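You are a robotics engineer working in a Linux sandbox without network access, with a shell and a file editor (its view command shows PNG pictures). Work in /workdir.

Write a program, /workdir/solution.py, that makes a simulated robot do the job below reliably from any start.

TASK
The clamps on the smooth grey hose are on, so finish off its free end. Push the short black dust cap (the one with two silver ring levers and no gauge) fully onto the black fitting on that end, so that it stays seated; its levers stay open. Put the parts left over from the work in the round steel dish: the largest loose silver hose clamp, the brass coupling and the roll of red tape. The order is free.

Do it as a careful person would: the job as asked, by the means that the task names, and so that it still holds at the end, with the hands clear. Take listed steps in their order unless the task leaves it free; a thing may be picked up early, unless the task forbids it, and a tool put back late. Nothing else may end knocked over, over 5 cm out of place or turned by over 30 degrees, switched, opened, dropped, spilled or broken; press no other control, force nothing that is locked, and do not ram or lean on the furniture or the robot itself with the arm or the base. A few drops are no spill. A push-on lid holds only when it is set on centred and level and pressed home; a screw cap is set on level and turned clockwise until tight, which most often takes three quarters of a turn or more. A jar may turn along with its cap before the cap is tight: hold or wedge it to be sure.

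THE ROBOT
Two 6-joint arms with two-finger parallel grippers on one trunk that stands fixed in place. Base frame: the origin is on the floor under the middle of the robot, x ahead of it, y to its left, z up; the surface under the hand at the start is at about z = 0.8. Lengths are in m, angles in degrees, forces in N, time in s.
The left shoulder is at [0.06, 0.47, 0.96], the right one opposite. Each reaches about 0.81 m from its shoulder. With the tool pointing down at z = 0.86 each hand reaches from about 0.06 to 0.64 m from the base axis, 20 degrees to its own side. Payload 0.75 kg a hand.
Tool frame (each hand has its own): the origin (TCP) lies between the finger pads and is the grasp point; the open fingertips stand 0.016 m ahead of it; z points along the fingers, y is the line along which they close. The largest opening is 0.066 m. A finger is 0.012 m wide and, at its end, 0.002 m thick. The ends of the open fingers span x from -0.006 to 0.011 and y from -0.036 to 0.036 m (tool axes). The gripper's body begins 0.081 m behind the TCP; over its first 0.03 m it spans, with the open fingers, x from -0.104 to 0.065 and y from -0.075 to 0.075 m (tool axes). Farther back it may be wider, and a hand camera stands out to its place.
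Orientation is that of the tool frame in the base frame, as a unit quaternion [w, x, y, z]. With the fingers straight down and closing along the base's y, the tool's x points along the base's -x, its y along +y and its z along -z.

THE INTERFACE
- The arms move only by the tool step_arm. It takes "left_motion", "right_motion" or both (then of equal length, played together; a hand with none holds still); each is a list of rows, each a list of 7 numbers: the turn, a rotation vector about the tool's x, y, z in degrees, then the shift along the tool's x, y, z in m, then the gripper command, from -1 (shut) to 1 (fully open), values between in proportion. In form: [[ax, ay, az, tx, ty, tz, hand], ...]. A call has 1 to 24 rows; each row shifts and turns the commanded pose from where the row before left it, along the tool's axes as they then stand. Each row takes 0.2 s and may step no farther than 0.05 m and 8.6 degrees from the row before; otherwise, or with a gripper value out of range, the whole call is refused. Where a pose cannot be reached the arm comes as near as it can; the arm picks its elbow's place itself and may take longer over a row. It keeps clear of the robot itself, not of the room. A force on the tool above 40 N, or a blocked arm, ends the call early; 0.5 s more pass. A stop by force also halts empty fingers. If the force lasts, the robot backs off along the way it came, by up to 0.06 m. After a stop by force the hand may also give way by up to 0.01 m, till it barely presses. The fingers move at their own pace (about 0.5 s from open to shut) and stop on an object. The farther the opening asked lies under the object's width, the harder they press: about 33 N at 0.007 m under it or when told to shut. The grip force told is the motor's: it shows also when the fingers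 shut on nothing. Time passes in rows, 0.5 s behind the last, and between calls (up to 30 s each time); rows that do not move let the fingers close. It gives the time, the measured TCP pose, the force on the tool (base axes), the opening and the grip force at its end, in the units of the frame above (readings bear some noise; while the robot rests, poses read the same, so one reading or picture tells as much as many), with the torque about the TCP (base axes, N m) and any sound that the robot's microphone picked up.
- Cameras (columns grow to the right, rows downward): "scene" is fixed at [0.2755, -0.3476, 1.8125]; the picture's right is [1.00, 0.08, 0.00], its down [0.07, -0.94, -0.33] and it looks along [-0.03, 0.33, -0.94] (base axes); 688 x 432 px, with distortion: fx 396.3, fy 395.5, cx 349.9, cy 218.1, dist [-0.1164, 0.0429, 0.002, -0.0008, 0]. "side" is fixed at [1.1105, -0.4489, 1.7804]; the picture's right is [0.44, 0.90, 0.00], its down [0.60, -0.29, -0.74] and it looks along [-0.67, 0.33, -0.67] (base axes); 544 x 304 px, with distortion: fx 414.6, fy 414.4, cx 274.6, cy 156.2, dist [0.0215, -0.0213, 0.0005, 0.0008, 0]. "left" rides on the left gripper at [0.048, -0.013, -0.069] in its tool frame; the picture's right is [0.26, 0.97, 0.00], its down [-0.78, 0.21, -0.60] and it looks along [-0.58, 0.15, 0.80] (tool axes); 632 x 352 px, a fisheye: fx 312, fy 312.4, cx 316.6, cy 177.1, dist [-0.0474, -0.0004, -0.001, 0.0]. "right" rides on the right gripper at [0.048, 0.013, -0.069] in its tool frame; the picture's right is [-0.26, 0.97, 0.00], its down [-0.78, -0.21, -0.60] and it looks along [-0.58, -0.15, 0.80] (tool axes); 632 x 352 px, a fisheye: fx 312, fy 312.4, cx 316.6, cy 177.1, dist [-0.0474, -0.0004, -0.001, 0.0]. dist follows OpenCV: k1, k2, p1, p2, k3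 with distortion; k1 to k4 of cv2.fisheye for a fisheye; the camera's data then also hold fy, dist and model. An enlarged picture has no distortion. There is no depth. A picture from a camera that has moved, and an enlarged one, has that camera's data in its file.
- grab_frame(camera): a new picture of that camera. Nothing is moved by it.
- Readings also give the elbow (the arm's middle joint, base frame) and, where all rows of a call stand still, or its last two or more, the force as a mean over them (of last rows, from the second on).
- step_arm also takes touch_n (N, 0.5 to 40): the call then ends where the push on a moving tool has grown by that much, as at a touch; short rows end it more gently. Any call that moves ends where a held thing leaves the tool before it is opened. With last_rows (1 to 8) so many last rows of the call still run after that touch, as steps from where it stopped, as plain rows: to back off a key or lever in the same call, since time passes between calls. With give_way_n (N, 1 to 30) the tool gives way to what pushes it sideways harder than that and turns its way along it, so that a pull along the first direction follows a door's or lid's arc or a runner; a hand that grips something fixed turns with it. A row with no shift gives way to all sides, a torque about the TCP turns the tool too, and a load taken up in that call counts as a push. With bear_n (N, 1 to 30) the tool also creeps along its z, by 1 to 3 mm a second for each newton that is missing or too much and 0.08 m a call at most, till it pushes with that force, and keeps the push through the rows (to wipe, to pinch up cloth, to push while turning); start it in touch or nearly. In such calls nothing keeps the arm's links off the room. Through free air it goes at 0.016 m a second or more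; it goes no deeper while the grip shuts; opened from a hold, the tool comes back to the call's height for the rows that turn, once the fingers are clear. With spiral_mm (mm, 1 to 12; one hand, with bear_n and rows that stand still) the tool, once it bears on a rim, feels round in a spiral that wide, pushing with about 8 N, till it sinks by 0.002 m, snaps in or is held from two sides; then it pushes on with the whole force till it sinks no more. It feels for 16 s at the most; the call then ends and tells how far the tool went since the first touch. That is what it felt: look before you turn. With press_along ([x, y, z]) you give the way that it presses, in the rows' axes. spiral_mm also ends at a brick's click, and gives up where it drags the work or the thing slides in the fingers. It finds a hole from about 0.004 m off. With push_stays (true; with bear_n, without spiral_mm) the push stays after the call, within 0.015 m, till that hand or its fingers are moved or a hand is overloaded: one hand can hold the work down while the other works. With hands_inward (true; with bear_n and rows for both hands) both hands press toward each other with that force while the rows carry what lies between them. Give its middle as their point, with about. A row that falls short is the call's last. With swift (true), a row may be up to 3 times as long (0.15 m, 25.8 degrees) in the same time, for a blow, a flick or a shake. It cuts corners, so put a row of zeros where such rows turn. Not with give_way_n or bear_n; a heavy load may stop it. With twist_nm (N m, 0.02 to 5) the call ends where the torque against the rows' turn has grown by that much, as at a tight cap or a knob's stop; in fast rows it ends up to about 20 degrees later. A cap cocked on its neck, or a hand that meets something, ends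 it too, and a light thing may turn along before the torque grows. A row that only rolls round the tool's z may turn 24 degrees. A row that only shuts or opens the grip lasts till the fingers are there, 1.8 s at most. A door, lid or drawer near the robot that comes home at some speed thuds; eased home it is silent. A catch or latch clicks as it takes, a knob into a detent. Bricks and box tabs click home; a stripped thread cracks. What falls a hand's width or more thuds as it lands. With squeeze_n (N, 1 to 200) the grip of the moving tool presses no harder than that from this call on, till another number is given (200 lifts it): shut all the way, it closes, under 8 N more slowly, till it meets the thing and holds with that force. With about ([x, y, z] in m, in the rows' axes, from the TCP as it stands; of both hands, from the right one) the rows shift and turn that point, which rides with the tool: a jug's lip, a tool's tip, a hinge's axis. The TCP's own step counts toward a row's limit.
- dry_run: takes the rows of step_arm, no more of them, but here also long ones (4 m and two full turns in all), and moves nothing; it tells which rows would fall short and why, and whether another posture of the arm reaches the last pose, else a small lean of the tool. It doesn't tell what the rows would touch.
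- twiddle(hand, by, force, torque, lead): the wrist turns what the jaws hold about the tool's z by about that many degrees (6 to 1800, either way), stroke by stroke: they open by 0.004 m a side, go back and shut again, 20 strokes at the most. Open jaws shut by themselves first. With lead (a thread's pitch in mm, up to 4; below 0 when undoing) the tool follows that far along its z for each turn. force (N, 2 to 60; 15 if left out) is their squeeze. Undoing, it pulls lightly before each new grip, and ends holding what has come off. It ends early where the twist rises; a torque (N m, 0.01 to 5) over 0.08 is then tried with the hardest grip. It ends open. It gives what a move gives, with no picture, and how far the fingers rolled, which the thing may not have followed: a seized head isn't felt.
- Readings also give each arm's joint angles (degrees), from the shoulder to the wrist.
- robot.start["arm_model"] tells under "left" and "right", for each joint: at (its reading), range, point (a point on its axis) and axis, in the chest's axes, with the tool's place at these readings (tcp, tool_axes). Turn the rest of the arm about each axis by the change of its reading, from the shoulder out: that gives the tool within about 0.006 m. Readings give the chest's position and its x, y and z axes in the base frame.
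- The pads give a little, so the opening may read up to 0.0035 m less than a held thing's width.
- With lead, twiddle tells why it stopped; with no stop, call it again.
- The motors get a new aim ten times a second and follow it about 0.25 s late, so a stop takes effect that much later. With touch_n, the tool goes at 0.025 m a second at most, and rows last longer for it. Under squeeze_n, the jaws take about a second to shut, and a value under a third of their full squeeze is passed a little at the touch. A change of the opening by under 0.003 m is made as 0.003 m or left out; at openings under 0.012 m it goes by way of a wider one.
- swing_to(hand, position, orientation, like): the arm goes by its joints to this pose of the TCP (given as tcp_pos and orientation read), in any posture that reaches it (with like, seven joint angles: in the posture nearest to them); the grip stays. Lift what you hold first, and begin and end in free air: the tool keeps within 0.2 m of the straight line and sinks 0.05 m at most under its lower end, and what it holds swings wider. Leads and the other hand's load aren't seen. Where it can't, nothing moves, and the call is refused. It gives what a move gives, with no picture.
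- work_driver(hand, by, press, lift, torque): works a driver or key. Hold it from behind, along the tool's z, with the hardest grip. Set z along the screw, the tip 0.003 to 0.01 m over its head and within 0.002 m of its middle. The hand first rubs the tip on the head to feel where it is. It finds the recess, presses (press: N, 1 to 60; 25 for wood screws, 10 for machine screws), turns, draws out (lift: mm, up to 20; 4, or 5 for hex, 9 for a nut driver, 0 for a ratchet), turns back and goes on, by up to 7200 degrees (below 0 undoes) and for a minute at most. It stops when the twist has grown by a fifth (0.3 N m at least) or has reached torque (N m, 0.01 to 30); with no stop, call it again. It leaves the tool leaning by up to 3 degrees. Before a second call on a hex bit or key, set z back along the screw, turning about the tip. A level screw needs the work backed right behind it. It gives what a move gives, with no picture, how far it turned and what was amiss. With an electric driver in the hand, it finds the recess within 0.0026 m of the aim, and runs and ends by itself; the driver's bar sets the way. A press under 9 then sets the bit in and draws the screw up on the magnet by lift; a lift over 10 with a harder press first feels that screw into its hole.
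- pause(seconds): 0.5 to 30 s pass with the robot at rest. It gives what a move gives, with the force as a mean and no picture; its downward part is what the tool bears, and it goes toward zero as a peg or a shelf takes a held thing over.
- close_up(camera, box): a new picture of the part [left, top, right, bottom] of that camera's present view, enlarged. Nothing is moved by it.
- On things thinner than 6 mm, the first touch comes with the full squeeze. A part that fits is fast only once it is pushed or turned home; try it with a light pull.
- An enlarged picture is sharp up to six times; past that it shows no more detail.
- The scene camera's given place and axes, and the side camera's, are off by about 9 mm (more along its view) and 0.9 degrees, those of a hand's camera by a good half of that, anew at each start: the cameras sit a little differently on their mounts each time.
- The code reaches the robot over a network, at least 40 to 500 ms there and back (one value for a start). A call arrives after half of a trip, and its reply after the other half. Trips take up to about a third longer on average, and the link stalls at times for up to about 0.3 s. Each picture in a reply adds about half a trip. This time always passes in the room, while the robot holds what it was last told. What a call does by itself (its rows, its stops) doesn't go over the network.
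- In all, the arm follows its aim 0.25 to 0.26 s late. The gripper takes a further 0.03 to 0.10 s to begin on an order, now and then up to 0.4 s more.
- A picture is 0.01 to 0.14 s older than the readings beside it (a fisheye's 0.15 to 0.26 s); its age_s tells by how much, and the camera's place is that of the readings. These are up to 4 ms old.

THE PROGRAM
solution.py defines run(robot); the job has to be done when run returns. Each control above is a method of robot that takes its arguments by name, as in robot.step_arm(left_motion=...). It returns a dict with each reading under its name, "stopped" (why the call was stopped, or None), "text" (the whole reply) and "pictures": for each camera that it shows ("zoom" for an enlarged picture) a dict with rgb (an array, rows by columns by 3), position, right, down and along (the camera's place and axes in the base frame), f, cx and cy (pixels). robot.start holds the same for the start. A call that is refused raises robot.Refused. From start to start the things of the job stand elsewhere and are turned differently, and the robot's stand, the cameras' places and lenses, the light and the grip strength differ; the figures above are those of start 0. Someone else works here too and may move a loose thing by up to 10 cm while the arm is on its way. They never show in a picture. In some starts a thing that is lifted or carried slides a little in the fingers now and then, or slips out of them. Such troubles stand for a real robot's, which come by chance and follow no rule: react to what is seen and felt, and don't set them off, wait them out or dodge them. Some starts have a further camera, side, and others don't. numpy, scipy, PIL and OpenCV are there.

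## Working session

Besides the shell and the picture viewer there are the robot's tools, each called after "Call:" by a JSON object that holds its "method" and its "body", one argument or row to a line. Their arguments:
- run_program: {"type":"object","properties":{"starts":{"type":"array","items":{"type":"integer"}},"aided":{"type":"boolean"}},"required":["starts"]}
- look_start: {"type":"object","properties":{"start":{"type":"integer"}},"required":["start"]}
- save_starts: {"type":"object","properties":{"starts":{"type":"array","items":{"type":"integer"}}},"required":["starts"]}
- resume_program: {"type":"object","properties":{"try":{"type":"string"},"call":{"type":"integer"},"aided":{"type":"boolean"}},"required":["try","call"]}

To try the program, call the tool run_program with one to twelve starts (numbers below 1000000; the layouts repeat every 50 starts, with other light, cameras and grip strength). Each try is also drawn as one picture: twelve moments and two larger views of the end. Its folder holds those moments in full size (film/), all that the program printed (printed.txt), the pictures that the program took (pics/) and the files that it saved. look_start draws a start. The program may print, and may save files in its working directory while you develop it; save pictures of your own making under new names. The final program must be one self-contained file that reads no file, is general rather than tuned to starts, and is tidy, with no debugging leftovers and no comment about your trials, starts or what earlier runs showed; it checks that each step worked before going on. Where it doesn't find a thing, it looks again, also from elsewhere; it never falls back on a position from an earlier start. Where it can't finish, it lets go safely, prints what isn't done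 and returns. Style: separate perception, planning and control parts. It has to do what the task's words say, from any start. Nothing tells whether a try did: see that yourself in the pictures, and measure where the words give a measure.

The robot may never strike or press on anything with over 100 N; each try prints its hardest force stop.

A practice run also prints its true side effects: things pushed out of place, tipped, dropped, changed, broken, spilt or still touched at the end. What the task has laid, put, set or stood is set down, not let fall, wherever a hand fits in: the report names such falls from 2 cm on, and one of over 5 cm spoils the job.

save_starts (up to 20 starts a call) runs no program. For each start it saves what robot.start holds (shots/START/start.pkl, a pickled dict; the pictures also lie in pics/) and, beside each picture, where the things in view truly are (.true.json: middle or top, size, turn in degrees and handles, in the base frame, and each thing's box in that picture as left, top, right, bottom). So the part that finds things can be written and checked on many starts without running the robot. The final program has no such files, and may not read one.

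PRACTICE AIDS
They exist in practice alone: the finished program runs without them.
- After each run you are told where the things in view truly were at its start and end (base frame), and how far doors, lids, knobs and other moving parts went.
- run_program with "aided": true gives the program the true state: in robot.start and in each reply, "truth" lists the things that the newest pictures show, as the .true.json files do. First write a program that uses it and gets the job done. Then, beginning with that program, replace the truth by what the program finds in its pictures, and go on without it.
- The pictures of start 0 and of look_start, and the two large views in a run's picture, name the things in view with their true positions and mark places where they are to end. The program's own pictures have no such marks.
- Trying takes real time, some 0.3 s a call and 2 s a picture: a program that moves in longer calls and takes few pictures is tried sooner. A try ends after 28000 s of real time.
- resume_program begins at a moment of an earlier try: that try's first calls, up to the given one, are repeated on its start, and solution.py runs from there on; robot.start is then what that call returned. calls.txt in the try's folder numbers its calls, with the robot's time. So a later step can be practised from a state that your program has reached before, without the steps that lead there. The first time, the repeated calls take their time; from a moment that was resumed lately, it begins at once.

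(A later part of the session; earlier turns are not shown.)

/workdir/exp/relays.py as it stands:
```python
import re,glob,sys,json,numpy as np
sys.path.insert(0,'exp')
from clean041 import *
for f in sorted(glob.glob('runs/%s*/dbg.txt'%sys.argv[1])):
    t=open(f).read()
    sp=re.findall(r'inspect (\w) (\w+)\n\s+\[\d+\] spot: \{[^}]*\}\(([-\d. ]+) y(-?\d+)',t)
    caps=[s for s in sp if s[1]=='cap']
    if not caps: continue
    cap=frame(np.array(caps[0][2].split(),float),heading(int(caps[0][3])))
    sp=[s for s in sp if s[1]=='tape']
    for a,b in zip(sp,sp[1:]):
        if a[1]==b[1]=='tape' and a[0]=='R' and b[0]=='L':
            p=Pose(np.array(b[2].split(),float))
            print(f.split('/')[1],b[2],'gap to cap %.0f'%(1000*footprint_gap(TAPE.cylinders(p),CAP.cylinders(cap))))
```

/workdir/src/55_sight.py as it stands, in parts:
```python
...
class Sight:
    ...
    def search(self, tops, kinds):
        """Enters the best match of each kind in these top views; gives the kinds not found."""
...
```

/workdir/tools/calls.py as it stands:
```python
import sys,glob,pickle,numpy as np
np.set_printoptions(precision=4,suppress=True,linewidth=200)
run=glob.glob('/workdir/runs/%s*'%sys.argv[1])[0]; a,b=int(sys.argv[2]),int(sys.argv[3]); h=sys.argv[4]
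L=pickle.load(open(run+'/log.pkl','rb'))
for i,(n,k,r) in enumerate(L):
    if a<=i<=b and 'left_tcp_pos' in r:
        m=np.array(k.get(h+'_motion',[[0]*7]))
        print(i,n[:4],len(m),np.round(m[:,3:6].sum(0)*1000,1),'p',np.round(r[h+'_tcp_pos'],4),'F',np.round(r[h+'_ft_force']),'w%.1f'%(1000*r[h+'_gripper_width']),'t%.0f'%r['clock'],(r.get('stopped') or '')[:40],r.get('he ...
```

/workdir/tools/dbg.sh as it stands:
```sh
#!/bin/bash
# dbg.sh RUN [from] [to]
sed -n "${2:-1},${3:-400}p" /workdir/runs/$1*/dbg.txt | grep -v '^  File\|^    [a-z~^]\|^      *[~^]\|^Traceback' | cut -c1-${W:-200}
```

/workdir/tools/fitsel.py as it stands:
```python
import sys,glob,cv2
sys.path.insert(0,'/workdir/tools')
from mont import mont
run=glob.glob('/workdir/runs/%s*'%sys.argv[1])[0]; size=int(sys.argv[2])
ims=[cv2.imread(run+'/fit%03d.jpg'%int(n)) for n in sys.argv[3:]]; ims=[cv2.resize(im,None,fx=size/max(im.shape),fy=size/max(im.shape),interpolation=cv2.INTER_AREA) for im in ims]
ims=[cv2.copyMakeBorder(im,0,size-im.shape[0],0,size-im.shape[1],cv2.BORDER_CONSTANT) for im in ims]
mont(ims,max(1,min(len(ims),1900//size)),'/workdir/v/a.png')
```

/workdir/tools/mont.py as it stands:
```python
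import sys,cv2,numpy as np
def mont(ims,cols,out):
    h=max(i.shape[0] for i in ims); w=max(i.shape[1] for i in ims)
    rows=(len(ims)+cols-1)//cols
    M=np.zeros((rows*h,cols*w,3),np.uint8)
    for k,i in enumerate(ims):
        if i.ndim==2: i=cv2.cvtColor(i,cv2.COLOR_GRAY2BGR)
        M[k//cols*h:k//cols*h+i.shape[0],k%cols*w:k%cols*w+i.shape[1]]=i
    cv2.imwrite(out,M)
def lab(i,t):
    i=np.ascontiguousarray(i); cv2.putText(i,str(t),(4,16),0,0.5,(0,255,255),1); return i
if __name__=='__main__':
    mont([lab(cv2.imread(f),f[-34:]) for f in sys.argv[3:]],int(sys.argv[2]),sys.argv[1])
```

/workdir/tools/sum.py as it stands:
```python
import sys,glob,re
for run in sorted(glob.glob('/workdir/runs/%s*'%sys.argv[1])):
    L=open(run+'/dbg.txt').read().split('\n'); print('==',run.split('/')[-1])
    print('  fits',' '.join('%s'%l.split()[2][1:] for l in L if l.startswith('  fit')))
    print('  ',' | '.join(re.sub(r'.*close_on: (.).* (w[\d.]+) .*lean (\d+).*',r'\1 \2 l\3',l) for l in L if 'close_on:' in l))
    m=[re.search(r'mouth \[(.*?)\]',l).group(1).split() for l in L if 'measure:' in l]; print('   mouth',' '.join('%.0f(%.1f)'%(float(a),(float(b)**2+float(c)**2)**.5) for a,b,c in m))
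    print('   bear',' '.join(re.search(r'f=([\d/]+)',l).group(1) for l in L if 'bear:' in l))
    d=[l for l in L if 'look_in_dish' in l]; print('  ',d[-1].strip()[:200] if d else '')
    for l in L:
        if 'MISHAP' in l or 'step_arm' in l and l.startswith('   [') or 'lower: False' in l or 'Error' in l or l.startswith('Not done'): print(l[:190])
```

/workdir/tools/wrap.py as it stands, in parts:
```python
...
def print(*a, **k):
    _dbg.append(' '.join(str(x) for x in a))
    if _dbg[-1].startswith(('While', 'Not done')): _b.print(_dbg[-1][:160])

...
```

Call:
{"method": "run_program", "body": {
  "starts": [420,310,110,70,67,84]
}}

```text
start 420: the program ran to its end; ended at 522 s after 261 calls; force stops 1, the hardest at 40 N; side effects: none; picture: runs/044_start420/film.png
truly, at the start (base frame, m): wide hose clamp middle [0.495, 0.054, 0.805], turned 121.0 degrees; steel parts dish middle [0.425, 0.18, 0.821], turned -90.0 degrees; cam adapter middle [0.528, -0.33, 0.817], turned -132.0 degrees; brass coupling middle [0.339, 0.038, 0.814], turned -91.0 degrees; insulating tape middle [0.337, -0.259, 0.809], turned -6.0 degrees; wide clamp screw middle [0.474, 0.065, 0.805], turned to -0.0 degrees (shut 0.0, open 720.0); dust cap first cam lever middle [0.391, -0.035, 0.818], turned to 125.0 degrees (shut 0.0, open 125.0); dust cap middle [0.419, -0.07, 0.818], turned 90.0 degrees; gauge coupler first cam lever middle [0.559, 0.191, 0.818], turned to 0.0 degrees (shut 0.0, open 125.0); dust cap second cam lever middle [0.391, -0.104, 0.818], turned to 125.0 degrees (shut 0.0, open 125.0); test valve lever middle [0.566, 0.265, 0.845], turned to 0.0 degrees (shut 0.0, open 90.0); nut driver middle [0.578, -0.028, 0.816], turned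 94.0 degrees; gauge coupler middle [0.582, 0.24, 0.827], turned -177.0 degrees; gauge coupler second cam lever middle [0.61, 0.193, 0.818], turned to 0.0 degrees (shut 0.0, open 125.0); hose clamp middle [0.672, 0.311, 0.809], turned -170.0 degrees
truly, at the end (base frame, m): wide hose clamp middle [0.404, 0.151, 0.819], turned 13.0 degrees; steel parts dish middle [0.425, 0.18, 0.821], turned -90.0 degrees; cam adapter middle [0.529, -0.34, 0.817], turned -129.0 degrees; brass coupling middle [0.453, 0.17, 0.828], turned -108.0 degrees; insulating tape middle [0.413, 0.206, 0.823], turned 15.0 degrees; dust cap first cam lever middle [0.507, -0.36, 0.828], turned to 125.0 degrees (shut 0.0, open 125.0); dust cap middle [0.506, -0.316, 0.821], turned -129.0 degrees; battery plug middle [0.635, 0.538, 0.893], turned 90.0 degrees; dust cap second cam lever middle [0.549, -0.308, 0.814], turned to 125.0 degrees (shut 0.0, open 125.0); battery isolator knob middle [0.629, 0.661, 0.877], turned to 0.0 degrees (shut 0.0, open 90.0); test valve lever middle [0.566, 0.265, 0.845], turned to 0.0 degrees (shut 0.0, open 90.0); wide clamp screw middle [0.422, 0.168, 0.819], turned to 0.0 degrees (shut 0.0, open 720.0); battery lead middle [0.694, 0.643, 0.987]; worn rubber gasket middle [0.655, 0.45, 0.802], turned 90.0 degrees; gauge needle middle [0.583, 0.219, 0.855], turned to 0.0 degrees (shut 0.0, open 270.0); outlet hose middle [0.659, -0.32, 0.849]
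truly, parts that move: wide clamp screw turns from 0 (shut) to 720 (open) degrees: -0 at the start, -0 to -0 on the way, 0 at the end; dust cap first cam lever turns from 0 (shut) to 125 (open) degrees: 125 at the start, 125 to 125 on the way, 125 at the end; gauge coupler first cam lever turns from 0 (shut) to 125 (open) degrees: 0 at the start, 0 to 0 on the way, 0 at the end; dust cap second cam lever turns from 0 (shut) to 125 (open) degrees: 125 at the start, 125 to 125 on the way, 125 at the end; test valve lever turns from 0 (shut) to 90 (open) degrees: 0 at the start, 0 to 0 on the way, 0 at the end; gauge coupler second cam lever turns from 0 (shut) to 125 (open) degrees: 0 at the start, 0 to 0 on the way, 0 at the end; pump rocker switch turns from -12 (shut) to 12 (open) degrees: -12 at the start, -12 to -12 on the way, -12 at the end; battery isolator knob turns from 0 (shut) to 90 (open) degrees: 0 at the start, 0 to 0 on the way, 0 at the end

start 310: the program ran to its end; ended at 480 s after 268 calls; force stops 0; side effects: none; picture: runs/044_start310/film.png
truly, at the start (base frame, m): wide hose clamp middle [0.501, 0.074, 0.805], turned 95.0 degrees; steel parts dish middle [0.423, 0.289, 0.821], turned 89.0 degrees; cam adapter middle [0.528, -0.281, 0.817], turned -132.0 degrees; brass coupling middle [0.399, 0.072, 0.814], turned 36.0 degrees; insulating tape middle [0.357, -0.131, 0.809], turned 110.0 degrees; dust cap second cam lever middle [0.391, -0.054, 0.818], turned to 125.0 degrees (shut 0.0, open 125.0); dust cap middle [0.419, -0.02, 0.818], turned 90.0 degrees; dust cap first cam lever middle [0.391, 0.014, 0.818], turned to 125.0 degrees (shut 0.0, open 125.0); gauge coupler first cam lever middle [0.559,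 0.241, 0.818], turned to 0.0 degrees (shut 0.0, open 125.0); rear clamp screw middle [0.534, -0.309, 0.827], turned to 0.0 degrees (shut 0.0, open 1980.0); nut driver middle [0.578, 0.022, 0.816], turned 94.0 degrees; test valve lever middle [0.566, 0.315, 0.845], turned to 0.0 degrees (shut 0.0, open 90.0); gauge coupler middle [0.582, 0.29, 0.827], turned -177.0 degrees; gauge coupler second cam lever middle [0.61, 0.243, 0.818], turned to 0.0 degrees (shut 0.0, open 125.0)
truly, at the end (base frame, m): wide hose clamp middle [0.405, 0.258, 0.819], turned 18.0 degrees; steel parts dish middle [0.422, 0.289, 0.821], turned 90.0 degrees; cam adapter middle [0.528, -0.287, 0.817], turned -130.0 degrees; brass coupling middle [0.455, 0.293, 0.828], turned -125.0 degrees; insulating tape middle [0.402, 0.312, 0.823], turned 114.0 degrees; wide clamp screw middle [0.421, 0.276, 0.819], turned to 0.0 degrees (shut 0.0, open 720.0); dust cap first cam lever middle [0.506, -0.307, 0.825], turned to 125.0 degrees (shut 0.0, open 125.0); rear clamp screw middle [0.536, -0.315, 0.828], turned to 0.0 degrees (shut 0.0, open 1980.0); test valve lever middle [0.566, 0.315, 0.845], turned to 0.0 degrees (shut 0.0, open 90.0); dust cap middle [0.506, -0.263, 0.821], turned -130.0 degrees; gauge needle middle [0.583, 0.269, 0.855], turned to 0.0 degrees (shut 0.0, open 270.0); dust cap second cam lever middle [0.55, -0.254, 0.817], turned to 125.0 degrees (shut 0.0, open 125.0); gauge coupler middle [0.582, 0.29, 0.827], turned -177.0 degrees; worn rubber gasket middle [0.655, 0.5, 0.802], turned 90.0 degrees; gauge coupler first cam lever middle [0.559, 0.241, 0.818], turned to 0.0 degrees (shut 0.0, open 125.0)
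truly, parts that move: dust cap second cam lever turns from 0 (shut) to 125 (open) degrees: 125 at the start, 125 to 125 on the way, 125 at the end; dust cap first cam lever turns from 0 (shut) to 125 (open) degrees: 125 at the start, 125 to 125 on the way, 125 at the end; gauge coupler first cam lever turns from 0 (shut) to 125 (open) degrees: 0 at the start, 0 to 0 on the way, 0 at the end; rear clamp screw turns from 0 (shut) to 1980 (open) degrees: 0 at the start, 0 to 0 on the way, 0 at the end; test valve lever turns from 0 (shut) to 90 (open) degrees: 0 at the start, 0 to 0 on the way, 0 at the end; gauge coupler second cam lever turns from 0 (shut) to 125 (open) degrees: 0 at the start, 0 to 0 on the way, 0 at the end; pump rocker switch turns from -12 (shut) to 12 (open) degrees: -12 at the start, -12 to -12 on the way, -12 at the end; battery isolator knob turns from 0 (shut) to 90 (open) degrees: 0 at the start, 0 to 0 on the way, 0 at the end
While dealing with the red tape: the right hand lost sight of the red tape.

start 110: the program ran to its end; ended at 422 s after 273 calls; force stops 0; side effects: none; picture: runs/044_start110/film.png
truly, at the start (base frame, m): wide hose clamp middle [0.501, 0.074, 0.805], turned 95.0 degrees; steel parts dish middle [0.423, 0.289, 0.821], turned 89.0 degrees; cam adapter middle [0.528, -0.281, 0.817], turned -132.0 degrees; brass coupling middle [0.399, 0.072, 0.814], turned 36.0 degrees; insulating tape middle [0.357, -0.131, 0.809], turned 110.0 degrees; dust cap second cam lever middle [0.391, -0.054, 0.818], turned to 125.0 degrees (shut 0.0, open 125.0); dust cap middle [0.419, -0.02, 0.818], turned 90.0 degrees; dust cap first cam lever middle [0.391, 0.014, 0.818], turned to 125.0 degrees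 (shut 0.0, open 125.0); wide clamp screw middle [0.487, 0.093, 0.805], turned to -0.0 degrees (shut 0.0, open 720.0); nut driver middle [0.578, 0.022, 0.816], turned 94.0 degrees; outlet hose middle [0.658, -0.268, 0.847]; gauge coupler first cam lever middle [0.559, 0.241, 0.818], turned to 0.0 degrees (shut 0.0, open 125.0); test valve lever middle [0.566, 0.315, 0.845], turned to 0.0 degrees (shut 0.0, open 90.0); gauge coupler middle [0.582, 0.29, 0.827], turned -177.0 degrees; timber offcut middle [0.69, -0.264, 0.818], turned 90.0 degrees; gauge coupler second cam lever middle [0.61, 0.243, 0.818], turned to 0.0 degrees (shut 0.0, open 125.0)
truly, at the end (base frame, m): wide hose clamp middle [0.399, 0.263, 0.819], turned 11.0 degrees; steel parts dish middle [0.423, 0.289, 0.821], turned 89.0 degrees; cam adapter middle [0.527, -0.286, 0.817], turned -130.0 degrees; brass coupling middle [0.45, 0.281, 0.828], turned 65.0 degrees; insulating tape middle [0.408, 0.315, 0.823], turned 131.0 degrees; wide clamp screw middle [0.417, 0.279, 0.819], turned to 0.0 degrees (shut 0.0, open 720.0); dust cap first cam lever middle [0.505, -0.306, 0.827], turned to 125.0 degrees (shut 0.0, open 125.0); test valve lever middle [0.566, 0.315, 0.845], turned to 0.0 degrees (shut 0.0, open 90.0); battery plug middle [0.635, 0.587, 0.893], turned 90.0 degrees; dust cap middle [0.505, -0.262, 0.821], turned -130.0 degrees; pump rocker switch middle [0.631, 0.644, 0.869], turned to -12.0 degrees (shut -12.0, open 12.0); gauge coupler middle [0.582, 0.29, 0.827], turned -177.0 degrees; dust cap second cam lever middle [0.548, -0.254, 0.815], turned to 125.0 degrees (shut 0.0, open 125.0); gauge coupler first cam lever middle [0.559, 0.241, 0.818], turned to 0.0 degrees (shut 0.0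, open 125.0); worn rubber gasket middle [0.655, 0.5, 0.802], turned 90.0 degrees; battery lead middle [0.694, 0.693, 0.987]
truly, parts that move: dust cap second cam lever turns from 0 (shut) to 125 (open) degrees: 125 at the start, 125 to 125 on the way, 125 at the end; dust cap first cam lever turns from 0 (shut) to 125 (open) degrees: 125 at the start, 125 to 125 on the way, 125 at the end; wide clamp screw turns from 0 (shut) to 720 (open) degrees: -0 at the start, -0 to -0 on the way, 0 at the end; gauge coupler first cam lever turns from 0 (shut) to 125 (open) degrees: 0 at the start, 0 to 0 on the way, 0 at the end; test valve lever turns from 0 (shut) to 90 (open) degrees: 0 at the start, 0 to 0 on the way, 0 at the end; gauge coupler second cam lever turns from 0 (shut) to 125 (open) degrees: 0 at the start, 0 to 0 on the way, 0 at the end; pump rocker switch turns from -12 (shut) to 12 (open) degrees: -12 at the start, -12 to -12 on the way, -12 at the end; rear clamp screw turns from 0 (shut) to 1980 (open) degrees: 0 at the start, 0 to 0 on the way, 0 at the end
While dealing with the brass coupling: the brass coupling has moved.

start 70: the program ran to its end; ended at 374 s after 252 calls; force stops 0; side effects: none; picture: runs/044_start70/film.png
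truly, at the start (base frame, m): wide hose clamp middle [0.495, 0.053, 0.805], turned 121.0 degrees; steel parts dish middle [0.425, 0.18, 0.821], turned -90.0 degrees; cam adapter middle [0.528, -0.331, 0.817], turned -132.0 degrees; brass coupling middle [0.339, 0.038, 0.814], turned -91.0 degrees; insulating tape middle [0.337, -0.259, 0.809], turned -6.0 degrees; dust cap first cam lever middle [0.391, -0.036, 0.818], turned to 125.0 degrees (shut 0.0, open 125.0); wide clamp screw middle [0.474, 0.065, 0.805], turned to -0.0 degrees (shut 0.0, open 720.0); dust cap middle [0.419, -0.07, 0.818], turned 90.0 degrees; dust cap second cam lever middle [0.391, -0.104, 0.818], turned to 125.0 degrees (shut 0.0, open 125.0); gauge coupler first cam lever middle [0.559, 0.191, 0.818], turned to 0.0 degrees (shut 0.0, open 125.0); nut driver middle [0.578, -0.028, 0.816], turned 94.0 degrees; rear clamp screw middle [0.534, -0.359, 0.827], turned to 0.0 degrees (shut 0.0, open 1980.0); test valve lever middle [0.566, 0.265, 0.845], turned to 0.0 degrees (shut 0.0, open 90.0); gauge coupler middle [0.582, 0.24, 0.827], turned -177.0 degrees; gauge coupler second cam lever middle [0.61, 0.193, 0.818], turned to 0.0 degrees (shut 0.0, open 125.0); outlet hose middle [0.658, -0.318, 0.847]
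truly, at the end (base frame, m): wide hose clamp middle [0.407, 0.158, 0.819], turned 24.0 degrees; steel parts dish middle [0.425, 0.183, 0.821], turned -89.0 degrees; cam adapter middle [0.528, -0.338, 0.817], turned -129.0 degrees; brass coupling middle [0.457, 0.175, 0.828], turned -107.0 degrees; insulating tape middle [0.412, 0.21, 0.823], turned 31.0 degrees; dust cap first cam lever middle [0.506, -0.359, 0.826], turned to 125.0 degrees (shut 0.0, open 125.0); rear clamp screw middle [0.535, -0.366, 0.828], turned to 0.0 degrees (shut 0.0, open 1980.0); dust cap middle [0.505, -0.315, 0.821], turned -129.0 degrees; dust cap second cam lever middle [0.548, -0.306, 0.815], turned to 125.0 degrees (shut 0.0, open 125.0); wide clamp screw middle [0.421, 0.178, 0.819], turned to 0.0 degrees (shut 0.0, open 720.0); test valve lever middle [0.566, 0.265, 0.845], turned to 0.0 degrees (shut 0.0, open 90.0); gauge needle middle [0.583, 0.219, 0.855], turned to 0.0 degrees (shut 0.0, open 270.0); outlet hose middle [0.659, -0.32, 0.848]; gauge coupler middle [0.582, 0.24, 0.827], turned -177.0 degrees
truly, parts that move: dust cap first cam lever turns from 0 (shut) to 125 (open) degrees: 125 at the start, 125 to 125 on the way, 125 at the end; wide clamp screw turns from 0 (shut) to 720 (open) degrees: -0 at the start, -0 to -0 on the way, 0 at the end; dust cap second cam lever turns from 0 (shut) to 125 (open) degrees: 125 at the start, 125 to 125 on the way, 125 at the end; gauge coupler first cam lever turns from 0 (shut) to 125 (open) degrees: 0 at the start, 0 to 0 on the way, 0 at the end; rear clamp screw turns from 0 (shut) to 1980 (open) degrees: 0 at the start, 0 to 0 on the way, 0 at the end; test valve lever turns from 0 (shut) to 90 (open) degrees: 0 at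 the start, 0 to 0 on the way, 0 at the end; gauge coupler second cam lever turns from 0 (shut) to 125 (open) degrees: 0 at the start, 0 to 0 on the way, 0 at the end; pump rocker switch turns from -12 (shut) to 12 (open) degrees: -12 at the start, -12 to -12 on the way, -12 at the end

start 67: the program ran to its end; ended at 470 s after 246 calls; force stops 0; side effects: none; picture: runs/044_start67/film.png
truly, at the start (base frame, m): wide hose clamp middle [0.418, 0.057, 0.805], turned 11.0 degrees; steel parts dish middle [0.381, 0.239, 0.821], turned 93.0 degrees; cam adapter middle [0.528, -0.281, 0.817], turned -132.0 degrees; brass coupling middle [0.33, 0.002, 0.814], turned -134.0 degrees; insulating tape middle [0.35, -0.198, 0.809], turned -152.0 degrees; dust cap second cam lever middle [0.391, -0.054, 0.818], turned to 125.0 degrees (shut 0.0, open 125.0); dust cap first cam lever middle [0.391, 0.014, 0.818], turned to 125.0 degrees (shut 0.0, open 125.0); dust cap middle [0.419, -0.02, 0.818], turned 90.0 degrees; wide clamp screw middle [0.436, 0.073, 0.805], turned to -0.0 degrees (shut 0.0, open 720.0); outlet hose middle [0.658, -0.268, 0.847]; timber offcut middle [0.69, -0.264, 0.818], turned 90.0 degrees; nut driver middle [0.578, 0.022, 0.816], turned 94.0 degrees; gauge coupler first cam lever middle [0.559, 0.241, 0.818], turned to 0.0 degrees (shut 0.0, open 125.0); test valve lever middle [0.566, 0.315, 0.845], turned to 0.0 degrees (shut 0.0, open 90.0)
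truly, at the end (base frame, m): wide hose clamp middle [0.365, 0.208, 0.819], turned 22.0 degrees; steel parts dish middle [0.381, 0.239, 0.821], turned 93.0 degrees; cam adapter middle [0.528, -0.289, 0.817], turned -129.0 degrees; brass coupling middle [0.414, 0.239, 0.828], turned -122.0 degrees; insulating tape middle [0.371, 0.266, 0.823], turned -107.0 degrees; dust cap first cam lever middle [0.506, -0.309, 0.826], turned to 125.0 degrees (shut 0.0, open 125.0); wide clamp screw middle [0.38, 0.227, 0.819], turned to 0.0 degrees (shut 0.0, open 720.0); test valve lever middle [0.566, 0.315, 0.845], turned to 0.0 degrees (shut 0.0, open 90.0); dust cap middle [0.506, -0.265, 0.821], turned -129.0 degrees; battery plug middle [0.635, 0.587, 0.893], turned 90.0 degrees; pump rocker switch middle [0.631, 0.644, 0.869], turned to -12.0 degrees (shut -12.0, open 12.0); dust cap second cam lever middle [0.549, -0.256, 0.815], turned to 125.0 degrees (shut 0.0, open 125.0); gauge coupler middle [0.582, 0.29, 0.827], turned -177.0 degrees; gauge coupler first cam lever middle [0.559, 0.241, 0.818], turned to 0.0 degrees (shut 0.0, open 125.0); battery isolator knob middle [0.629, 0.711, 0.877], turned to 0.0 degrees (shut 0.0, open 90.0); worn rubber gasket middle [0.655, 0.5, 0.802], turned 90.0 degrees
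truly, parts that move: dust cap second cam lever turns from 0 (shut) to 125 (open) degrees: 125 at the start, 125 to 125 on the way, 125 at the end; dust cap first cam lever turns from 0 (shut) to 125 (open) degrees: 125 at the start, 125 to 125 on the way, 125 at the end; wide clamp screw turns from 0 (shut) to 720 (open) degrees: -0 at the start, -0 to -0 on the way, 0 at the end; gauge coupler first cam lever turns from 0 (shut) to 125 (open) degrees: 0 at the start, 0 to 0 on the way, 0 at the end; test valve lever turns from 0 (shut) to 90 (open) degrees: 0 at the start, 0 to 0 on the way, 0 at the end; pump rocker switch turns from -12 (shut) to 12 (open) degrees: -12 at the start, -12 to -12 on the way, -12 at the end; battery isolator knob turns from 0 (shut) to 90 (open) degrees: 0 at the start, 0 to 0 on the way, 0 at the end; rear clamp screw turns from 0 (shut) to 1980 (open) degrees: 0 at the start, 0 to 0 on the way, 0 at the end

start 84: the program ran to its end; ended at 552 s after 335 calls; force stops 0; side effects: none; picture: runs/044_start84/film.png
truly, at the start (base frame, m): wide hose clamp middle [0.472, 0.018, 0.805], turned 48.0 degrees; steel parts dish middle [0.423, 0.19, 0.821], turned 160.0 degrees; cam adapter middle [0.528, -0.331, 0.817], turned -132.0 degrees; brass coupling middle [0.344, -0.047, 0.814], turned -64.0 degrees; insulating tape middle [0.364, -0.235, 0.809], turned -116.0 degrees; dust cap second cam lever middle [0.391, -0.104, 0.818], turned to 125.0 degrees (shut 0.0, open 125.0); dust cap first cam lever middle [0.391, -0.036, 0.818], turned to 125.0 degrees (shut 0.0, open 125.0); dust cap middle [0.419, -0.07, 0.818], turned 90.0 degrees; wide clamp screw middle [0.476, 0.042, 0.805], turned to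 -0.0 degrees (shut 0.0, open 720.0); nut driver middle [0.578, -0.028, 0.816], turned 94.0 degrees; rear clamp screw middle [0.534, -0.359, 0.827], turned to 0.0 degrees (shut 0.0, open 1980.0); gauge coupler first cam lever middle [0.559, 0.191, 0.818], turned to 0.0 degrees (shut 0.0, open 125.0); test valve lever middle [0.566, 0.265, 0.845], turned to 0.0 degrees (shut 0.0, open 90.0); gauge coupler middle [0.582, 0.24, 0.827], turned -177.0 degrees; gauge coupler second cam lever middle [0.61, 0.193, 0.818], turned to 0.0 degrees (shut 0.0, open 125.0); outlet hose middle [0.658, -0.318, 0.847]
truly, at the end (base frame, m): wide hose clamp middle [0.401, 0.182, 0.819], turned 158.0 degrees; steel parts dish middle [0.423, 0.19, 0.821], turned 160.0 degrees; cam adapter middle [0.527, -0.334, 0.817], turned -131.0 degrees; brass coupling middle [0.452, 0.18, 0.828], turned 64.0 degrees; insulating tape middle [0.433, 0.224, 0.837], turned -124.0 degrees; dust cap first cam lever middle [0.504, -0.354, 0.822], turned to 125.0 degrees (shut 0.0, open 125.0); rear clamp screw middle [0.534, -0.362, 0.828], turned to 0.0 degrees (shut 0.0, open 1980.0); dust cap middle [0.505, -0.309, 0.821], turned -131.0 degrees; battery plug middle [0.635, 0.537, 0.893], turned 90.0 degrees; pump rocker switch middle [0.631, 0.594, 0.869], turned to -12.0 degrees (shut -12.0, open 12.0); dust cap second cam lever middle [0.549, -0.301, 0.819], turned to 125.0 degrees (shut 0.0, open 125.0); wide clamp screw middle [0.378, 0.179, 0.819], turned to 0.0 degrees (shut 0.0, open 720.0); battery isolator knob middle [0.629, 0.661, 0.877], turned to 0.0 degrees (shut 0.0, open 90.0); test valve lever middle [0.566, 0.265, 0.845], turned to 0.0 degrees (shut 0.0, open 90.0); battery lead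 middle [0.694, 0.643, 0.987]; worn rubber gasket middle [0.655, 0.45, 0.802], turned 90.0 degrees
truly, parts that move: dust cap second cam lever turns from 0 (shut) to 125 (open) degrees: 125 at the start, 125 to 125 on the way, 125 at the end; dust cap first cam lever turns from 0 (shut) to 125 (open) degrees: 125 at the start, 125 to 125 on the way, 125 at the end; wide clamp screw turns from 0 (shut) to 720 (open) degrees: -0 at the start, -0 to -0 on the way, 0 at the end; rear clamp screw turns from 0 (shut) to 1980 (open) degrees: 0 at the start, 0 to 0 on the way, 0 at the end; gauge coupler first cam lever turns from 0 (shut) to 125 (open) degrees: 0 at the start, 0 to 0 on the way, 0 at the end; test valve lever turns from 0 (shut) to 90 (open) degrees: 0 at the start, 0 to 0 on the way, 0 at the end; gauge coupler second cam lever turns from 0 (shut) to 125 (open) degrees: 0 at the start, 0 to 0 on the way, 0 at the end; pump rocker switch turns from -12 (shut) to 12 (open) degrees: -12 at the start, -12 to -12 on the way, -12 at the end
While dealing with the wide clamp: the wide clamp slipped out of the left hand.
While dealing with the red tape: the red tape is not seen in the dish.
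While dealing with the red tape: the red tape is not where it was seen.
While dealing with the red tape: the red tape is not where it was seen.
While dealing with the red tape: the red tape is not where it was seen.
While dealing with the red tape: the red tape is not where it was seen.
While dealing with the red tape: the red tape is not where it was seen.
Not done: the red tape is not seen in the dish.
```

```bash
cd /workdir; sed -i "s/    for a,b in zip(sp,sp\[1:\]):/    sp=[s for s in sp if s[1]=='tape']\n    for a,b in zip(sp,sp[1:]):/" exp/relays.py; python3 exp/relays.py 044; python3 tools/sum.py 044 | grep '==\|MISHAP\|stopped\|lower\| w[0-9]' | cut -c1-200; grep -h "spot\|inspect" runs/044*/dbg.txt | paste - - | sed 's/  */ /g' | grep -v "inspect L c\|fitting" | cut -c1-140
```

```text
044_start110 0.354 -0.122 0.800 gap to cap 43
044_start110 0.355 -0.113 0.800 gap to cap 34
044_start310 0.427 0.035 0.800 gap to cap -4
044_start420 0.363 0.025 0.800 gap to cap 6
044_start67 0.336 -0.004 0.800 gap to cap 13
044_start70 0.357 0.022 0.800 gap to cap 0
044_start84 0.350 0.040 0.800 gap to cap 24
== 044_start110
   L w51.2 l2 | L w43.2 l19 | R w13.4 l3 | R w13.4 l4 | L w14.1 l21 | R w36.5 l18 | R w26.2 l10
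   MISHAP in close_on the brass coupling has moved
== 044_start310
   L w28.6 l3 | L w43.0 l19 | R w14.2 l26 | L w13.0 l11 | R w36.7 l19 | R w22.1 l9
   MISHAP in close_on the right hand lost sight of the red tape
== 044_start420
   L w51.0 l1 | L w41.2 l17 | R w12.9 l9 | L w12.9 l2 | R w36.1 l19 | R w25.5 l13
   [193] step_arm stopped in row 7 (right hand): the force on the tool passed its limit at 40 N (the reading []
== 044_start67
   L w28.1 l3 | L w43.2 l3 | R w13.3 l2 | L w13.6 l3 | R w36.7 l22 | R w22.3 l15
== 044_start70
   L w51.2 l3 | L w41.3 l18 | R w12.8 l10 | L w13.1 l2 | R w36.2 l19 | R w22.1 l12
== 044_start84
   R w51.2 l16 | L w51.2 l4 | L w49.2 l25 | R w13.6 l15 | L w13.6 l4 | R w36.0 l15 | R w22.0 l11
   [76] step_arm stopped in row 2 (left hand): the held thing left the tool; the commanded pose is now the  []
   MISHAP in lower the wide clamp slipped out of the left hand
     [149] lower: False(0.412 0.222 0.834 y100 p-0)[ 4.6 -2.9 25. ]
     [155] lower: False(0.412 0.221 0.833 y100 p-0)[ 4.8 -0.7 25.6]
   MISHAP in stow the red tape is not seen in the dish
   MISHAP in spot the red tape is not where it was seen
   MISHAP in spot the red tape is not where it was seen
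   MISHAP in spot the red tape is not where it was seen
   MISHAP in spot the red tape is not where it was seen
   MISHAP in spot the red tape is not where it was seen
[71] inspect R tape	 [73] spot: {tape: 0.96, cap: 0.66}(0.349 -0.116 0.800 y0 p0)
[94] inspect L tape	 [96] spot: {tape: 0.9, cap: 0.68}(0.354 -0.122 0.800 y0 p0)
[97] inspect R tape	 [100] spot: {tape: 0.95, cap: 0.67}(0.348 -0.091 0.800 y0 p0)
[120] inspect L tape	 [122] spot: {tape: 0.9, cap: 0.78}(0.355 -0.113 0.800 y0 p0)
[150] inspect R cap	 [153] spot: {cap: 0.75}(0.399 0.004 0.818 y174 p0)
[62] inspect R tape	 [64] spot: {tape: 0.98, cap: 0.61}(0.350 -0.119 0.800 y0 p0)
[73] inspect R tape	 [76] spot: {tape: 0.98, cap: 0.44}(0.332 -0.195 0.800 y0 p0)
[101] inspect L tape	 [103] spot: {tape: 0.94, cap: 0.16}(0.427 0.035 0.800 y0 p0)
[139] inspect R cap	 [142] spot: {cap: 0.73}(0.390 -0.012 0.818 y174 p0)
[59] inspect R tape	 [61] spot: {tape: 0.92, cap: 0.41}(0.344 -0.257 0.800 y0 p0)
[61] inspect R cap	 [63] spot: {cap: 0.84, tape: 0.0}(0.400 -0.066 0.818 y180 p0)
[87] inspect L tape	 [89] spot: {tape: 0.98, cap: 0.86}(0.363 0.025 0.800 y0 p0)
[123] inspect R cap	 [126] spot: {cap: 0.82}(0.400 -0.065 0.818 y180 p0)
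[62] inspect R tape	 [64] spot: {tape: 0.96, cap: 0.17}(0.355 -0.195 0.800 y0 p0)
[64] inspect R cap	 [66] spot: {cap: 0.86, tape: 0.0}(0.399 -0.015 0.818 y180 p0)
[88] inspect L tape	 [90] spot: {tape: 1.0, cap: 0.92}(0.336 -0.004 0.800 y0 p0)
[115] inspect R cap	 [118] spot: {cap: 0.83}(0.400 -0.015 0.818 y180 p0)
[62] inspect R tape	 [64] spot: {tape: 0.99, cap: 0.44}(0.340 -0.250 0.800 y0 p0)
[64] inspect R cap	 [66] spot: {cap: 0.79}(0.402 -0.059 0.818 y180 p0)
[91] inspect L tape	 [93] spot: {tape: 0.97, cap: 0.81}(0.357 0.022 0.800 y0 p0)
[120] inspect R cap	 [123] spot: {cap: 0.84}(0.400 -0.061 0.818 y180 p0)
[6] inspect R coupling	 [8] spot: {coupling: 1.0, cap: 0.91, clamp: 0.6, tape: 0.27}(0.338 -0.050 0.800 y110 p0)
[102] inspect R tape	 [104] spot: {tape: 1.0, cap: 0.32}(0.356 -0.231 0.800 y0 p0)
[124] inspect L tape	 [126] spot: {tape: 0.98, cap: 0.81}(0.350 0.040 0.800 y0 p0)
[166] inspect L tape	 MISHAP in spot the red tape is not where it was seen
[172] inspect L tape	 MISHAP in spot the red tape is not where it was seen
[178] inspect R cap	 [181] spot: {cap: 0.87}(0.389 -0.069 0.818 y180 p0)
[316] inspect L tape	 MISHAP in spot the red tape is not where it was seen
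[322] inspect L tape	 MISHAP in spot the red tape is not where it was seen
[328] inspect L tape	 MISHAP in spot the red tape is not where it was seen
```

```bash
cd /workdir && grep -n "inspect L clamp\|inspect L tape" runs/044_start84/dbg.txt | head -3; W=200 tools/dbg.sh 044_start84 36 125 | head -70
```

```text
36:[56] inspect L clamp
66:[124] inspect L tape
87:[166] inspect L tape
[56] inspect L clamp
     [58] spot: {clamp: 0.86, cap: 0.43}(0.465 0.003 0.800 y45 p0)
  fit20  score 0.60 moved [8.3 5.9 5.2] [-1.7  4.   1. ] at [0.467 0.013 0.805] yaw 46.0 pitch -4.0
  fit21  score 0.61 moved [ 2.4 -0.4  1.2] [ 0.1 -0.1  0.9] at [0.469 0.015 0.806] yaw 46.8 pitch -4.0
  fit22  score 0.61 moved [ 0.4 -0.1 -0.9] [ 0.2  0.1 -0.5] at [0.469 0.015 0.805] yaw 46.3 pitch -4.0
     [69] close_on: L p[0.47  0.022 0.825] off[ 1.  0. -4.] w49.2 q[47. 44. 71.  4. 39.  2.] s0.524 lean 25 twist 4 err [ 0.4  0.  -0.5] fz3
  fit23  score 0.54 moved [-0.8  1.3 -0.3] [-0.1 -0.  -0. ] at [0.418 0.18  0.8  ] yaw -0.1 pitch -1.5
   [76] step_arm stopped in row 2 (left hand): the held thing left the tool; the commanded pose is now the  []
   MISHAP in lower the wide clamp slipped out of the left hand
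While dealing with the wide clamp: the wide clamp slipped out of the left hand.
[76] look_round [clamp] [clamp tape cap]
     [81] search: {cap: 0.91, clamp: 0.36, tape: 0.99} dish(0.418 0.180 0.800 y-0 p-1) fitting(0.505 -0.298 0.821 y136 p5) cap(0.394 -0.056 0.818 y180 p0) tape(0.358 -0.222 0.800 y0 p0)
     [84] search: {clamp: 0.37} dish(0.418 0.180 0.800 y-0 p-1) fitting(0.505 -0.298 0.821 y136 p5) cap(0.394 -0.056 0.818 y180 p0) tape(0.358 -0.222 0.800 y0 p0)
     [87] search: {clamp: 0.38} dish(0.418 0.180 0.800 y-0 p-1) fitting(0.505 -0.298 0.821 y136 p5) cap(0.394 -0.056 0.818 y180 p0) tape(0.358 -0.222 0.800 y0 p0)
     [90] search: {clamp: 0.35} dish(0.418 0.180 0.800 y-0 p-1) fitting(0.505 -0.298 0.821 y136 p5) cap(0.394 -0.056 0.818 y180 p0) tape(0.358 -0.222 0.800 y0 p0)
     [94] search: {clamp: 0.35} dish(0.418 0.180 0.800 y-0 p-1) fitting(0.505 -0.298 0.821 y136 p5) cap(0.394 -0.056 0.818 y180 p0) tape(0.358 -0.222 0.800 y0 p0)
     [97] search: {clamp: 0.48} dish(0.418 0.180 0.800 y-0 p-1) fitting(0.505 -0.298 0.821 y136 p5) cap(0.394 -0.056 0.818 y180 p0) tape(0.358 -0.222 0.800 y0 p0)
[98] stow clamp
  fit24  score 0.69 moved [ 1.1 -4.5 -0.7] [-0.1 -0.3 -0. ] at [0.419 0.176 0.8  ] yaw -0.1 pitch -1.2
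  fit25  score 0.36 moved [-18.6  -5.6   5.7] [-1.2  1.  37.5] at [0.401 0.17  0.819] yaw 37.5 pitch -1.3
     [101] look_in_dish: coupling(0.029 -0.003 0.819 y-116 p-1) clamp(-0.019 -0.006 0.819 y37 p-1)
[101] stow tape
[102] inspect R tape
     [104] spot: {tape: 1.0, cap: 0.32}(0.356 -0.231 0.800 y0 p0)
  fit26  score 0.74 moved [ 6.2 -8.4 -3.5] [ 1.1  1.9 -0. ] at [ 0.362 -0.239  0.797] yaw 0.0 pitch -1.9
  fit27  score 0.74 moved [ 2.7 -1.7  1.1] [-0.   0.1  0. ] at [ 0.365 -0.241  0.798] yaw 0.0 pitch -2.0
  fit28  score 0.71 moved [2.7 1.2 1.8] [-0.  -0.2  0. ] at [ 0.367 -0.24   0.799] yaw 0.0 pitch -1.8
     [114] close_on: R p[ 0.352 -0.221  0.824] off[ 1.  4. -0.] w13.6 q[ 39.  14. 124.   5.  27.  -4.] s0.336 lean 15 twist 0 err [1.3 0.  0.7] fz4
     [120] lower: True(0.344 0.062 0.822 y-120 p-16)[-0.9  0.7  1.3]
     [121] let_go: R p[0.342 0.062 0.819] off[-0.  3.  3.] w27.6 q[62. 49. 61.  0. 54.  1.] s0.549
[124] inspect L tape
     [126] spot: {tape: 0.98, cap: 0.81}(0.350 0.040 0.800 y0 p0)
  fit29  score 0.75 moved [-2.7  5.2 -2. ] [-3.1  1.7  0. ] at [0.347 0.045 0.798] yaw -0.0 pitch -1.7
  fit30  score 0.74 moved [2.3 2.8 1.3] [-0.  -0.1  0. ] at [0.349 0.048 0.799] yaw -0.0 pitch -1.5
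  fit31  score 0.73 moved [ 1.   1.3 -0.2] [0.1 0.  0. ] at [0.35  0.05  0.799] yaw -0.0 pitch -1.6
     [142] close_on: L p[0.332 0.037 0.82 ] off[ 1. -2.  1.] w13.6 q[57. 40. 77.  4. 62. -5.] s0.509 lean 4 twist -3 err [ 0.7  0.  -1.3] fz0
  fit32  score 0.48 moved [-0.7  4.8  0.7] [ 0.4  1.  -0. ] at [0.419 0.181 0.8  ] yaw -0.1 pitch -2.1
     [149] lower: False(0.412 0.222 0.834 y100 p-0)[ 4.6 -2.9 25. ]
  fit33  score 0.52 moved [ 0.5 -1.2  0.1] [-0.3 -0.2 -0. ] at [0.419 0.179 0.8  ] yaw -0.1 pitch -2.0
     [155] lower: False(0.412 0.221 0.833 y100 p-0)[ 4.8 -0.7 25.6]
     [156] let_go: L p[0.414 0.222 0.845] off[-3.  1. -9.] w25.6 q[ 35.  25.  98.  -0.  58. -45.] s0.442
     [157] put_in_dish: coupling(0.029 -0.003 0.819 y-116 p-1) clamp(-0.019 -0.006 0.819 y37 p-1) tape(0.017 0.039 0.840 y-20 p1)
  fit34  score 0.60 moved [ 0.7 -0.4  0.2] [-0.2 -1.  -0. ] at [0.42  0.179 0.801] yaw -0.0 pitch -0.9
  fit35  score 0.26 moved [-11.6  -5.4  -8.8] [-0.4 -1.6 -1.6] at [0.425 0.217 0.831] yaw -21.5 pitch 3.1
  fit36  score 0.25 moved [ -8.4  -4.5 -11.4] [ 3.5 -8.6 -1.9] at [0.428 0.217 0.828] yaw -22.0 pitch 10.0
     [162] look_in_dish: coupling(0.029 -0.003 0.819 y-116 p-1) clamp(-0.019 -0.006 0.819 y37 p-1)
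   MISHAP in stow the red tape is not seen in the dish
While dealing with the red tape: the red tape is not seen in the dish.
[162] look_round [tape] [tape cap]
     [166] search: {cap: 0.91, tape: 0.86} dish(0.420 0.179 0.801 y-0 p-1) fitting(0.505 -0.298 0.821 y136 p5) cap(0.394 -0.056 0.818 y180 p0) tape(0.434 0.248 0.800 y0 p0)
[166] stow tape
[166] inspect L tape
   MISHAP in spot the red tape is not where it was seen
While dealing with the red tape: the red tape is not where it was seen.
[168] look_round [tape] [tape cap]
     [172] search: {tape: 0.86, cap: 0.91} dish(0.420 0.179 0.801 y-0 p-1) fitting(0.505 -0.298 0.821 y136 p5) cap(0.394 -0.056 0.818 y180 p0) tape(0.434 0.248 0.800 y0 p0)
[172] stow tape
[172] inspect L tape
   MISHAP in spot the red tape is not where it was seen
While dealing with the red tape: the red tape is not where it was seen.
[174] look_round [cap fitting] [tape cap]
     [178] search: {tape: 0.86, fitting: 0.91, cap: 0.91} dish(0.420 0.179 0.801 y-0 p-1) fitting(0.505 -0.298 0.821 y136 p5) cap(0.394 -0.056 0.818 y180 p0) tape(0.434 0.248 0.800 y0 p0)
[178] hand_over 
[178] inspect R cap
     [181] spot: {cap: 0.87}(0.389 -0.069 0.818 y180 p0)
  fit37  score 0.45 moved [-6.4  8.9 -3.4] [-0.3 -2.9 -1.7] at [ 0.396 -0.078  0.815] yaw 178.3 pitch 3.0
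  fit38  score 0.46 moved [-2.  -0.4  2.3] [-0.7 -0.2  0.1] at [ 0.398 -0.078  0.817] yaw 178.4 pitch 3.1
  fit39  score 0.42 moved [-1.  -0.2  0.4] [-0.3 -0.2  0.1] at [ 0.399 -0.077  0.817] yaw 178.4 pitch 3.3
     [191] close_on: R p[ 0.433 -0.078  0.821] off[1. 3. 2.] w36.0 q[ 50.  40.  77. -13.  53.  59.] s0.508 lean 15 twist -52 err [ 0.7  0.  -0.3] fz2
  fit40  score 0.43 moved [-0.5  0.2 -1.1] [ 0.  -0.6 -1.1] at [ 0.366 -0.072  0.932] yaw -61.8 pitch -25.3
```

```bash
cd /workdir && python3 tools/fitsel.py 044_start84 320 23 25 33 34; python3 tools/calls.py 044_start84 70 77 left | cut -c1-150; python3 tools/calls.py 044_start84 145 157 left | cut -c1-150
```

```text
70 step 6 [-22.5  -3.4 -93.3] p [0.4568 0.0383 0.8947] F [-2.  2. -8.] w49.2 t116  
71 step 7 [136.5  77.5 -63.6] p [0.4013 0.1922 0.9323] F [ 14. -13.  -2.] w49.2 t118  
73 step 15 [  2.  -34.1  33. ] p [0.4047 0.1595 0.9077] F [-12.  14.  -4.] w49.2 t123  
74 step 4 [ 8.2 -0.6 37.4] p [0.4057 0.155  0.8746] F [ 3. -3.  6.] w49.2 t125  
75 step 1 [-1.   2.5  5.5] p [0.4051 0.1571 0.8691] F [ 4. -3.  6.] w49.2 t126  
76 step 2 [ 2.9  0.7 17.5] p [0.4037 0.1581 0.8507] F [-5.  5. -1.] w0.0 t127 stopped in row 2 (left hand): the held t 
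77 step 5 [ -3.6   0.2 -64.7] p [0.3988 0.1541 0.8991] F [-1.  1. -8.] w0.0 t129  
146 step 7 [18.  26.4 41. ] p [0.4117 0.2202 0.9004] F [ 7. -7.  4.] w13.6 t249  
147 step 4 [ 1.3  1.1 36.4] p [0.4138 0.2205 0.87  ] F [ 3. -2.  6.] w13.6 t251  
148 step 1 [ 1.4 -1.1  6. ] p [0.4125 0.2216 0.8616] F [-2.  1.  3.] w13.6 t252  
149 step 2 [-0.1  0.2 15.6] p [0.4171 0.2188 0.859 ] F [ 3. -3. 21.] w13.6 t253  
150 step 5 [  0.4  -0.3 -74. ] p [0.409  0.2245 0.9024] F [ -1.   1. -10.] w13.6 t254  
151 step 7 [-17.9 -24.3 -25.1] p [0.398  0.1985 0.927 ] F [ -1.   1. -10.] w13.6 t256  
153 step 7 [13.1 24.1 41.5] p [0.4127 0.2178 0.9063] F [ 2. -3.  6.] w13.6 t261  
154 step 4 [ 3.   0.5 42.9] p [0.4136 0.2216 0.8641] F [ 3. -3.  6.] w13.6 t263  
155 step 2 [-0.6 -1.1 18.7] p [0.4172 0.2203 0.859 ] F [-2.  3. 20.] w13.6 t264  
156 step 3 [0. 0. 0.] p [0.4142 0.2221 0.8454] F [ 3. -2.  5.] w25.6 t265  
157 step 5 [  0.6  -0.3 -78.1] p [0.4092 0.2257 0.9035] F [-2.  1. -8.] w25.6 t267  
```

View /workdir/v/a.png

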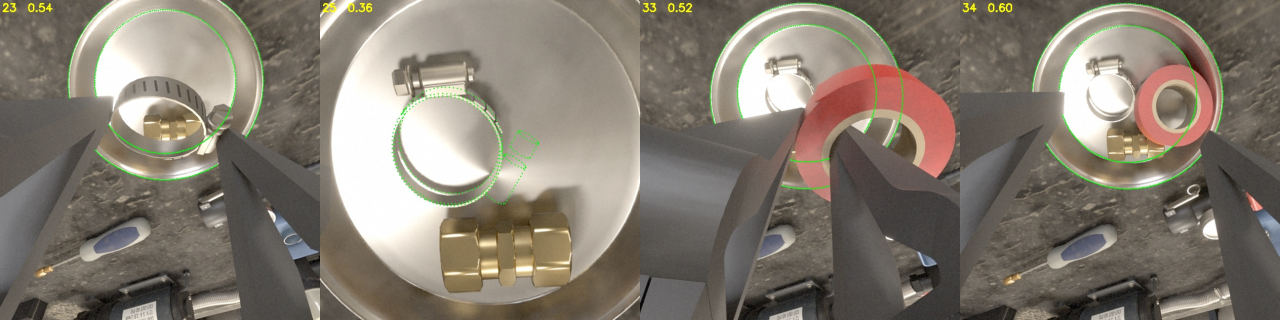

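```bash
cd /workdir && cat > exp/slips.py <<'E'
import re,glob,collections
c=collections.Counter()
for f in sorted(glob.glob('runs/02[5-9]*/dbg.txt')+glob.glob('runs/03*/dbg.txt')+glob.glob('runs/04*/dbg.txt')):
    kind=None;w=None
    for l in open(f):
        m=re.search(r'\] inspect (\w) (\w+)',l)
        if m and not (m.group(2)=='cap' and kind=='tape' and 0): kind=m.group(2)
        m=re.search(r'close_on: (\w) .* w([\d.]+) .*lean (\d+)',l)
        if m:
            w=(kind,m.group(1),round(float(m.group(2))/4)*4); c[w,'n']+=1; last=l.strip()[:120]
        if 'MISHAP' in l and 'slipped' in l:
            c[w,'slip']+=1; print(f.split('/')[1],w,l.strip(),'|',last[-50:])
for k in sorted(c): print(k,c[k])
E
python3 exp/slips.py
```

```text
027_start34 ('coupling', 'L', 24) MISHAP in stow the brass coupling slipped out of the left hand |   45.  69. -21.  52.  15.] s0.531 lean 22 twist 4 
029_start34 ('coupling', 'L', 20) MISHAP in stow the brass coupling slipped out of the left hand | .  1. 75. 14.] s0.564 lean 1 twist 15 err [1.9 0. 
029_start8 ('clamp', 'L', 44) MISHAP in stow the wide clamp slipped out of the left hand | 5.  52.  37.  61. -80.] s0.569 lean 36 twist -65 e
029_start8 ('fitting', 'R', 24) MISHAP in part_hands the hose fitting slipped out of the right hand | 5.   44.   66.  -10.   76. -109.] s0.538 lean 11 t
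032_start73 ('coupling', 'L', 52) MISHAP in stow the brass coupling slipped out of the left hand |  92.  0. 56. 16.] s0.461 lean 1 twist 17 err [-0.6
032_start84 ('clamp', 'L', 48) MISHAP in stow the wide clamp slipped out of the left hand |  72. -0. 39. 10.] s0.523 lean 26 twist 10 err [3.2
033_start13 ('cap', 'R', 36) MISHAP in inspect the dust cap slipped out of the left hand | .  44.  71. -18.  60.  67.] s0.525 lean 17 twist -
033_start15 ('fitting', 'R', 24) MISHAP in part_hands the dust cap slipped out of the left hand | 4.   40.   76.  -12.   69. -100.] s0.512 lean 12 t
033_start16 ('fitting', 'R', 24) MISHAP in draw_hose the hose fitting slipped out of the right hand | 8.   37.   81.  -11.   71. -104.] s0.497 lean 13 t
033_start3 ('cap', 'R', 36) MISHAP in hand_over the dust cap slipped out of the right hand | .  34.  89. -14.  47.  67.] s0.471 lean 15 twist -
034_start132 ('coupling', 'L', 28) MISHAP in stow the brass coupling slipped out of the left hand | 9.  97. -20.  44.  30.] s0.445 lean 18 twist 17 er
034_start139 ('coupling', 'L', 52) MISHAP in stow the brass coupling slipped out of the left hand |  90. -2. 56. -2.] s0.469 lean 2 twist -4 err [-0.2
037_start202 ('coupling', 'L', 52) MISHAP in put_in_dish the brass coupling slipped out of the left hand | 5.  85.   1.  61. -15.] s0.485 lean 1 twist -14 er
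044_start84 ('clamp', 'L', 48) MISHAP in lower the wide clamp slipped out of the left hand |  71.  4. 39.  2.] s0.524 lean 25 twist 4 err [ 0.4
(('cap', 'L', 36), 'n') 1
(('cap', 'R', 12), 'n') 3
(('cap', 'R', 36), 'n') 92
(('cap', 'R', 36), 'slip') 2
(('clamp', 'L', 40), 'n') 21
(('clamp', 'L', 44), 'n') 60
(('clamp', 'L', 44), 'slip') 1
(('clamp', 'L', 48), 'n') 8
(('clamp', 'L', 48), 'slip') 2
(('clamp', 'R', 44), 'n') 2
(('coupling', 'L', 20), 'n') 2
(('coupling', 'L', 20), 'slip') 1
(('coupling', 'L', 24), 'n') 4
(('coupling', 'L', 24), 'slip') 1
(('coupling', 'L', 28), 'n') 31
(('coupling', 'L', 28), 'slip') 1
(('coupling', 'L', 32), 'n') 1
(('coupling', 'L', 52), 'n') 55
(('coupling', 'L', 52), 'slip') 3
(('coupling', 'R', 20), 'n') 1
(('coupling', 'R', 52), 'n') 3
(('fitting', 'R', 24), 'n') 94
(('fitting', 'R', 24), 'slip') 3
(('fitting', 'R', 28), 'n') 7
(('tape', 'L', 12), 'n') 85
(('tape', 'L', 16), 'n') 4
(('tape', 'R', 12), 'n') 61
(('tape', 'R', 16), 'n') 6
```

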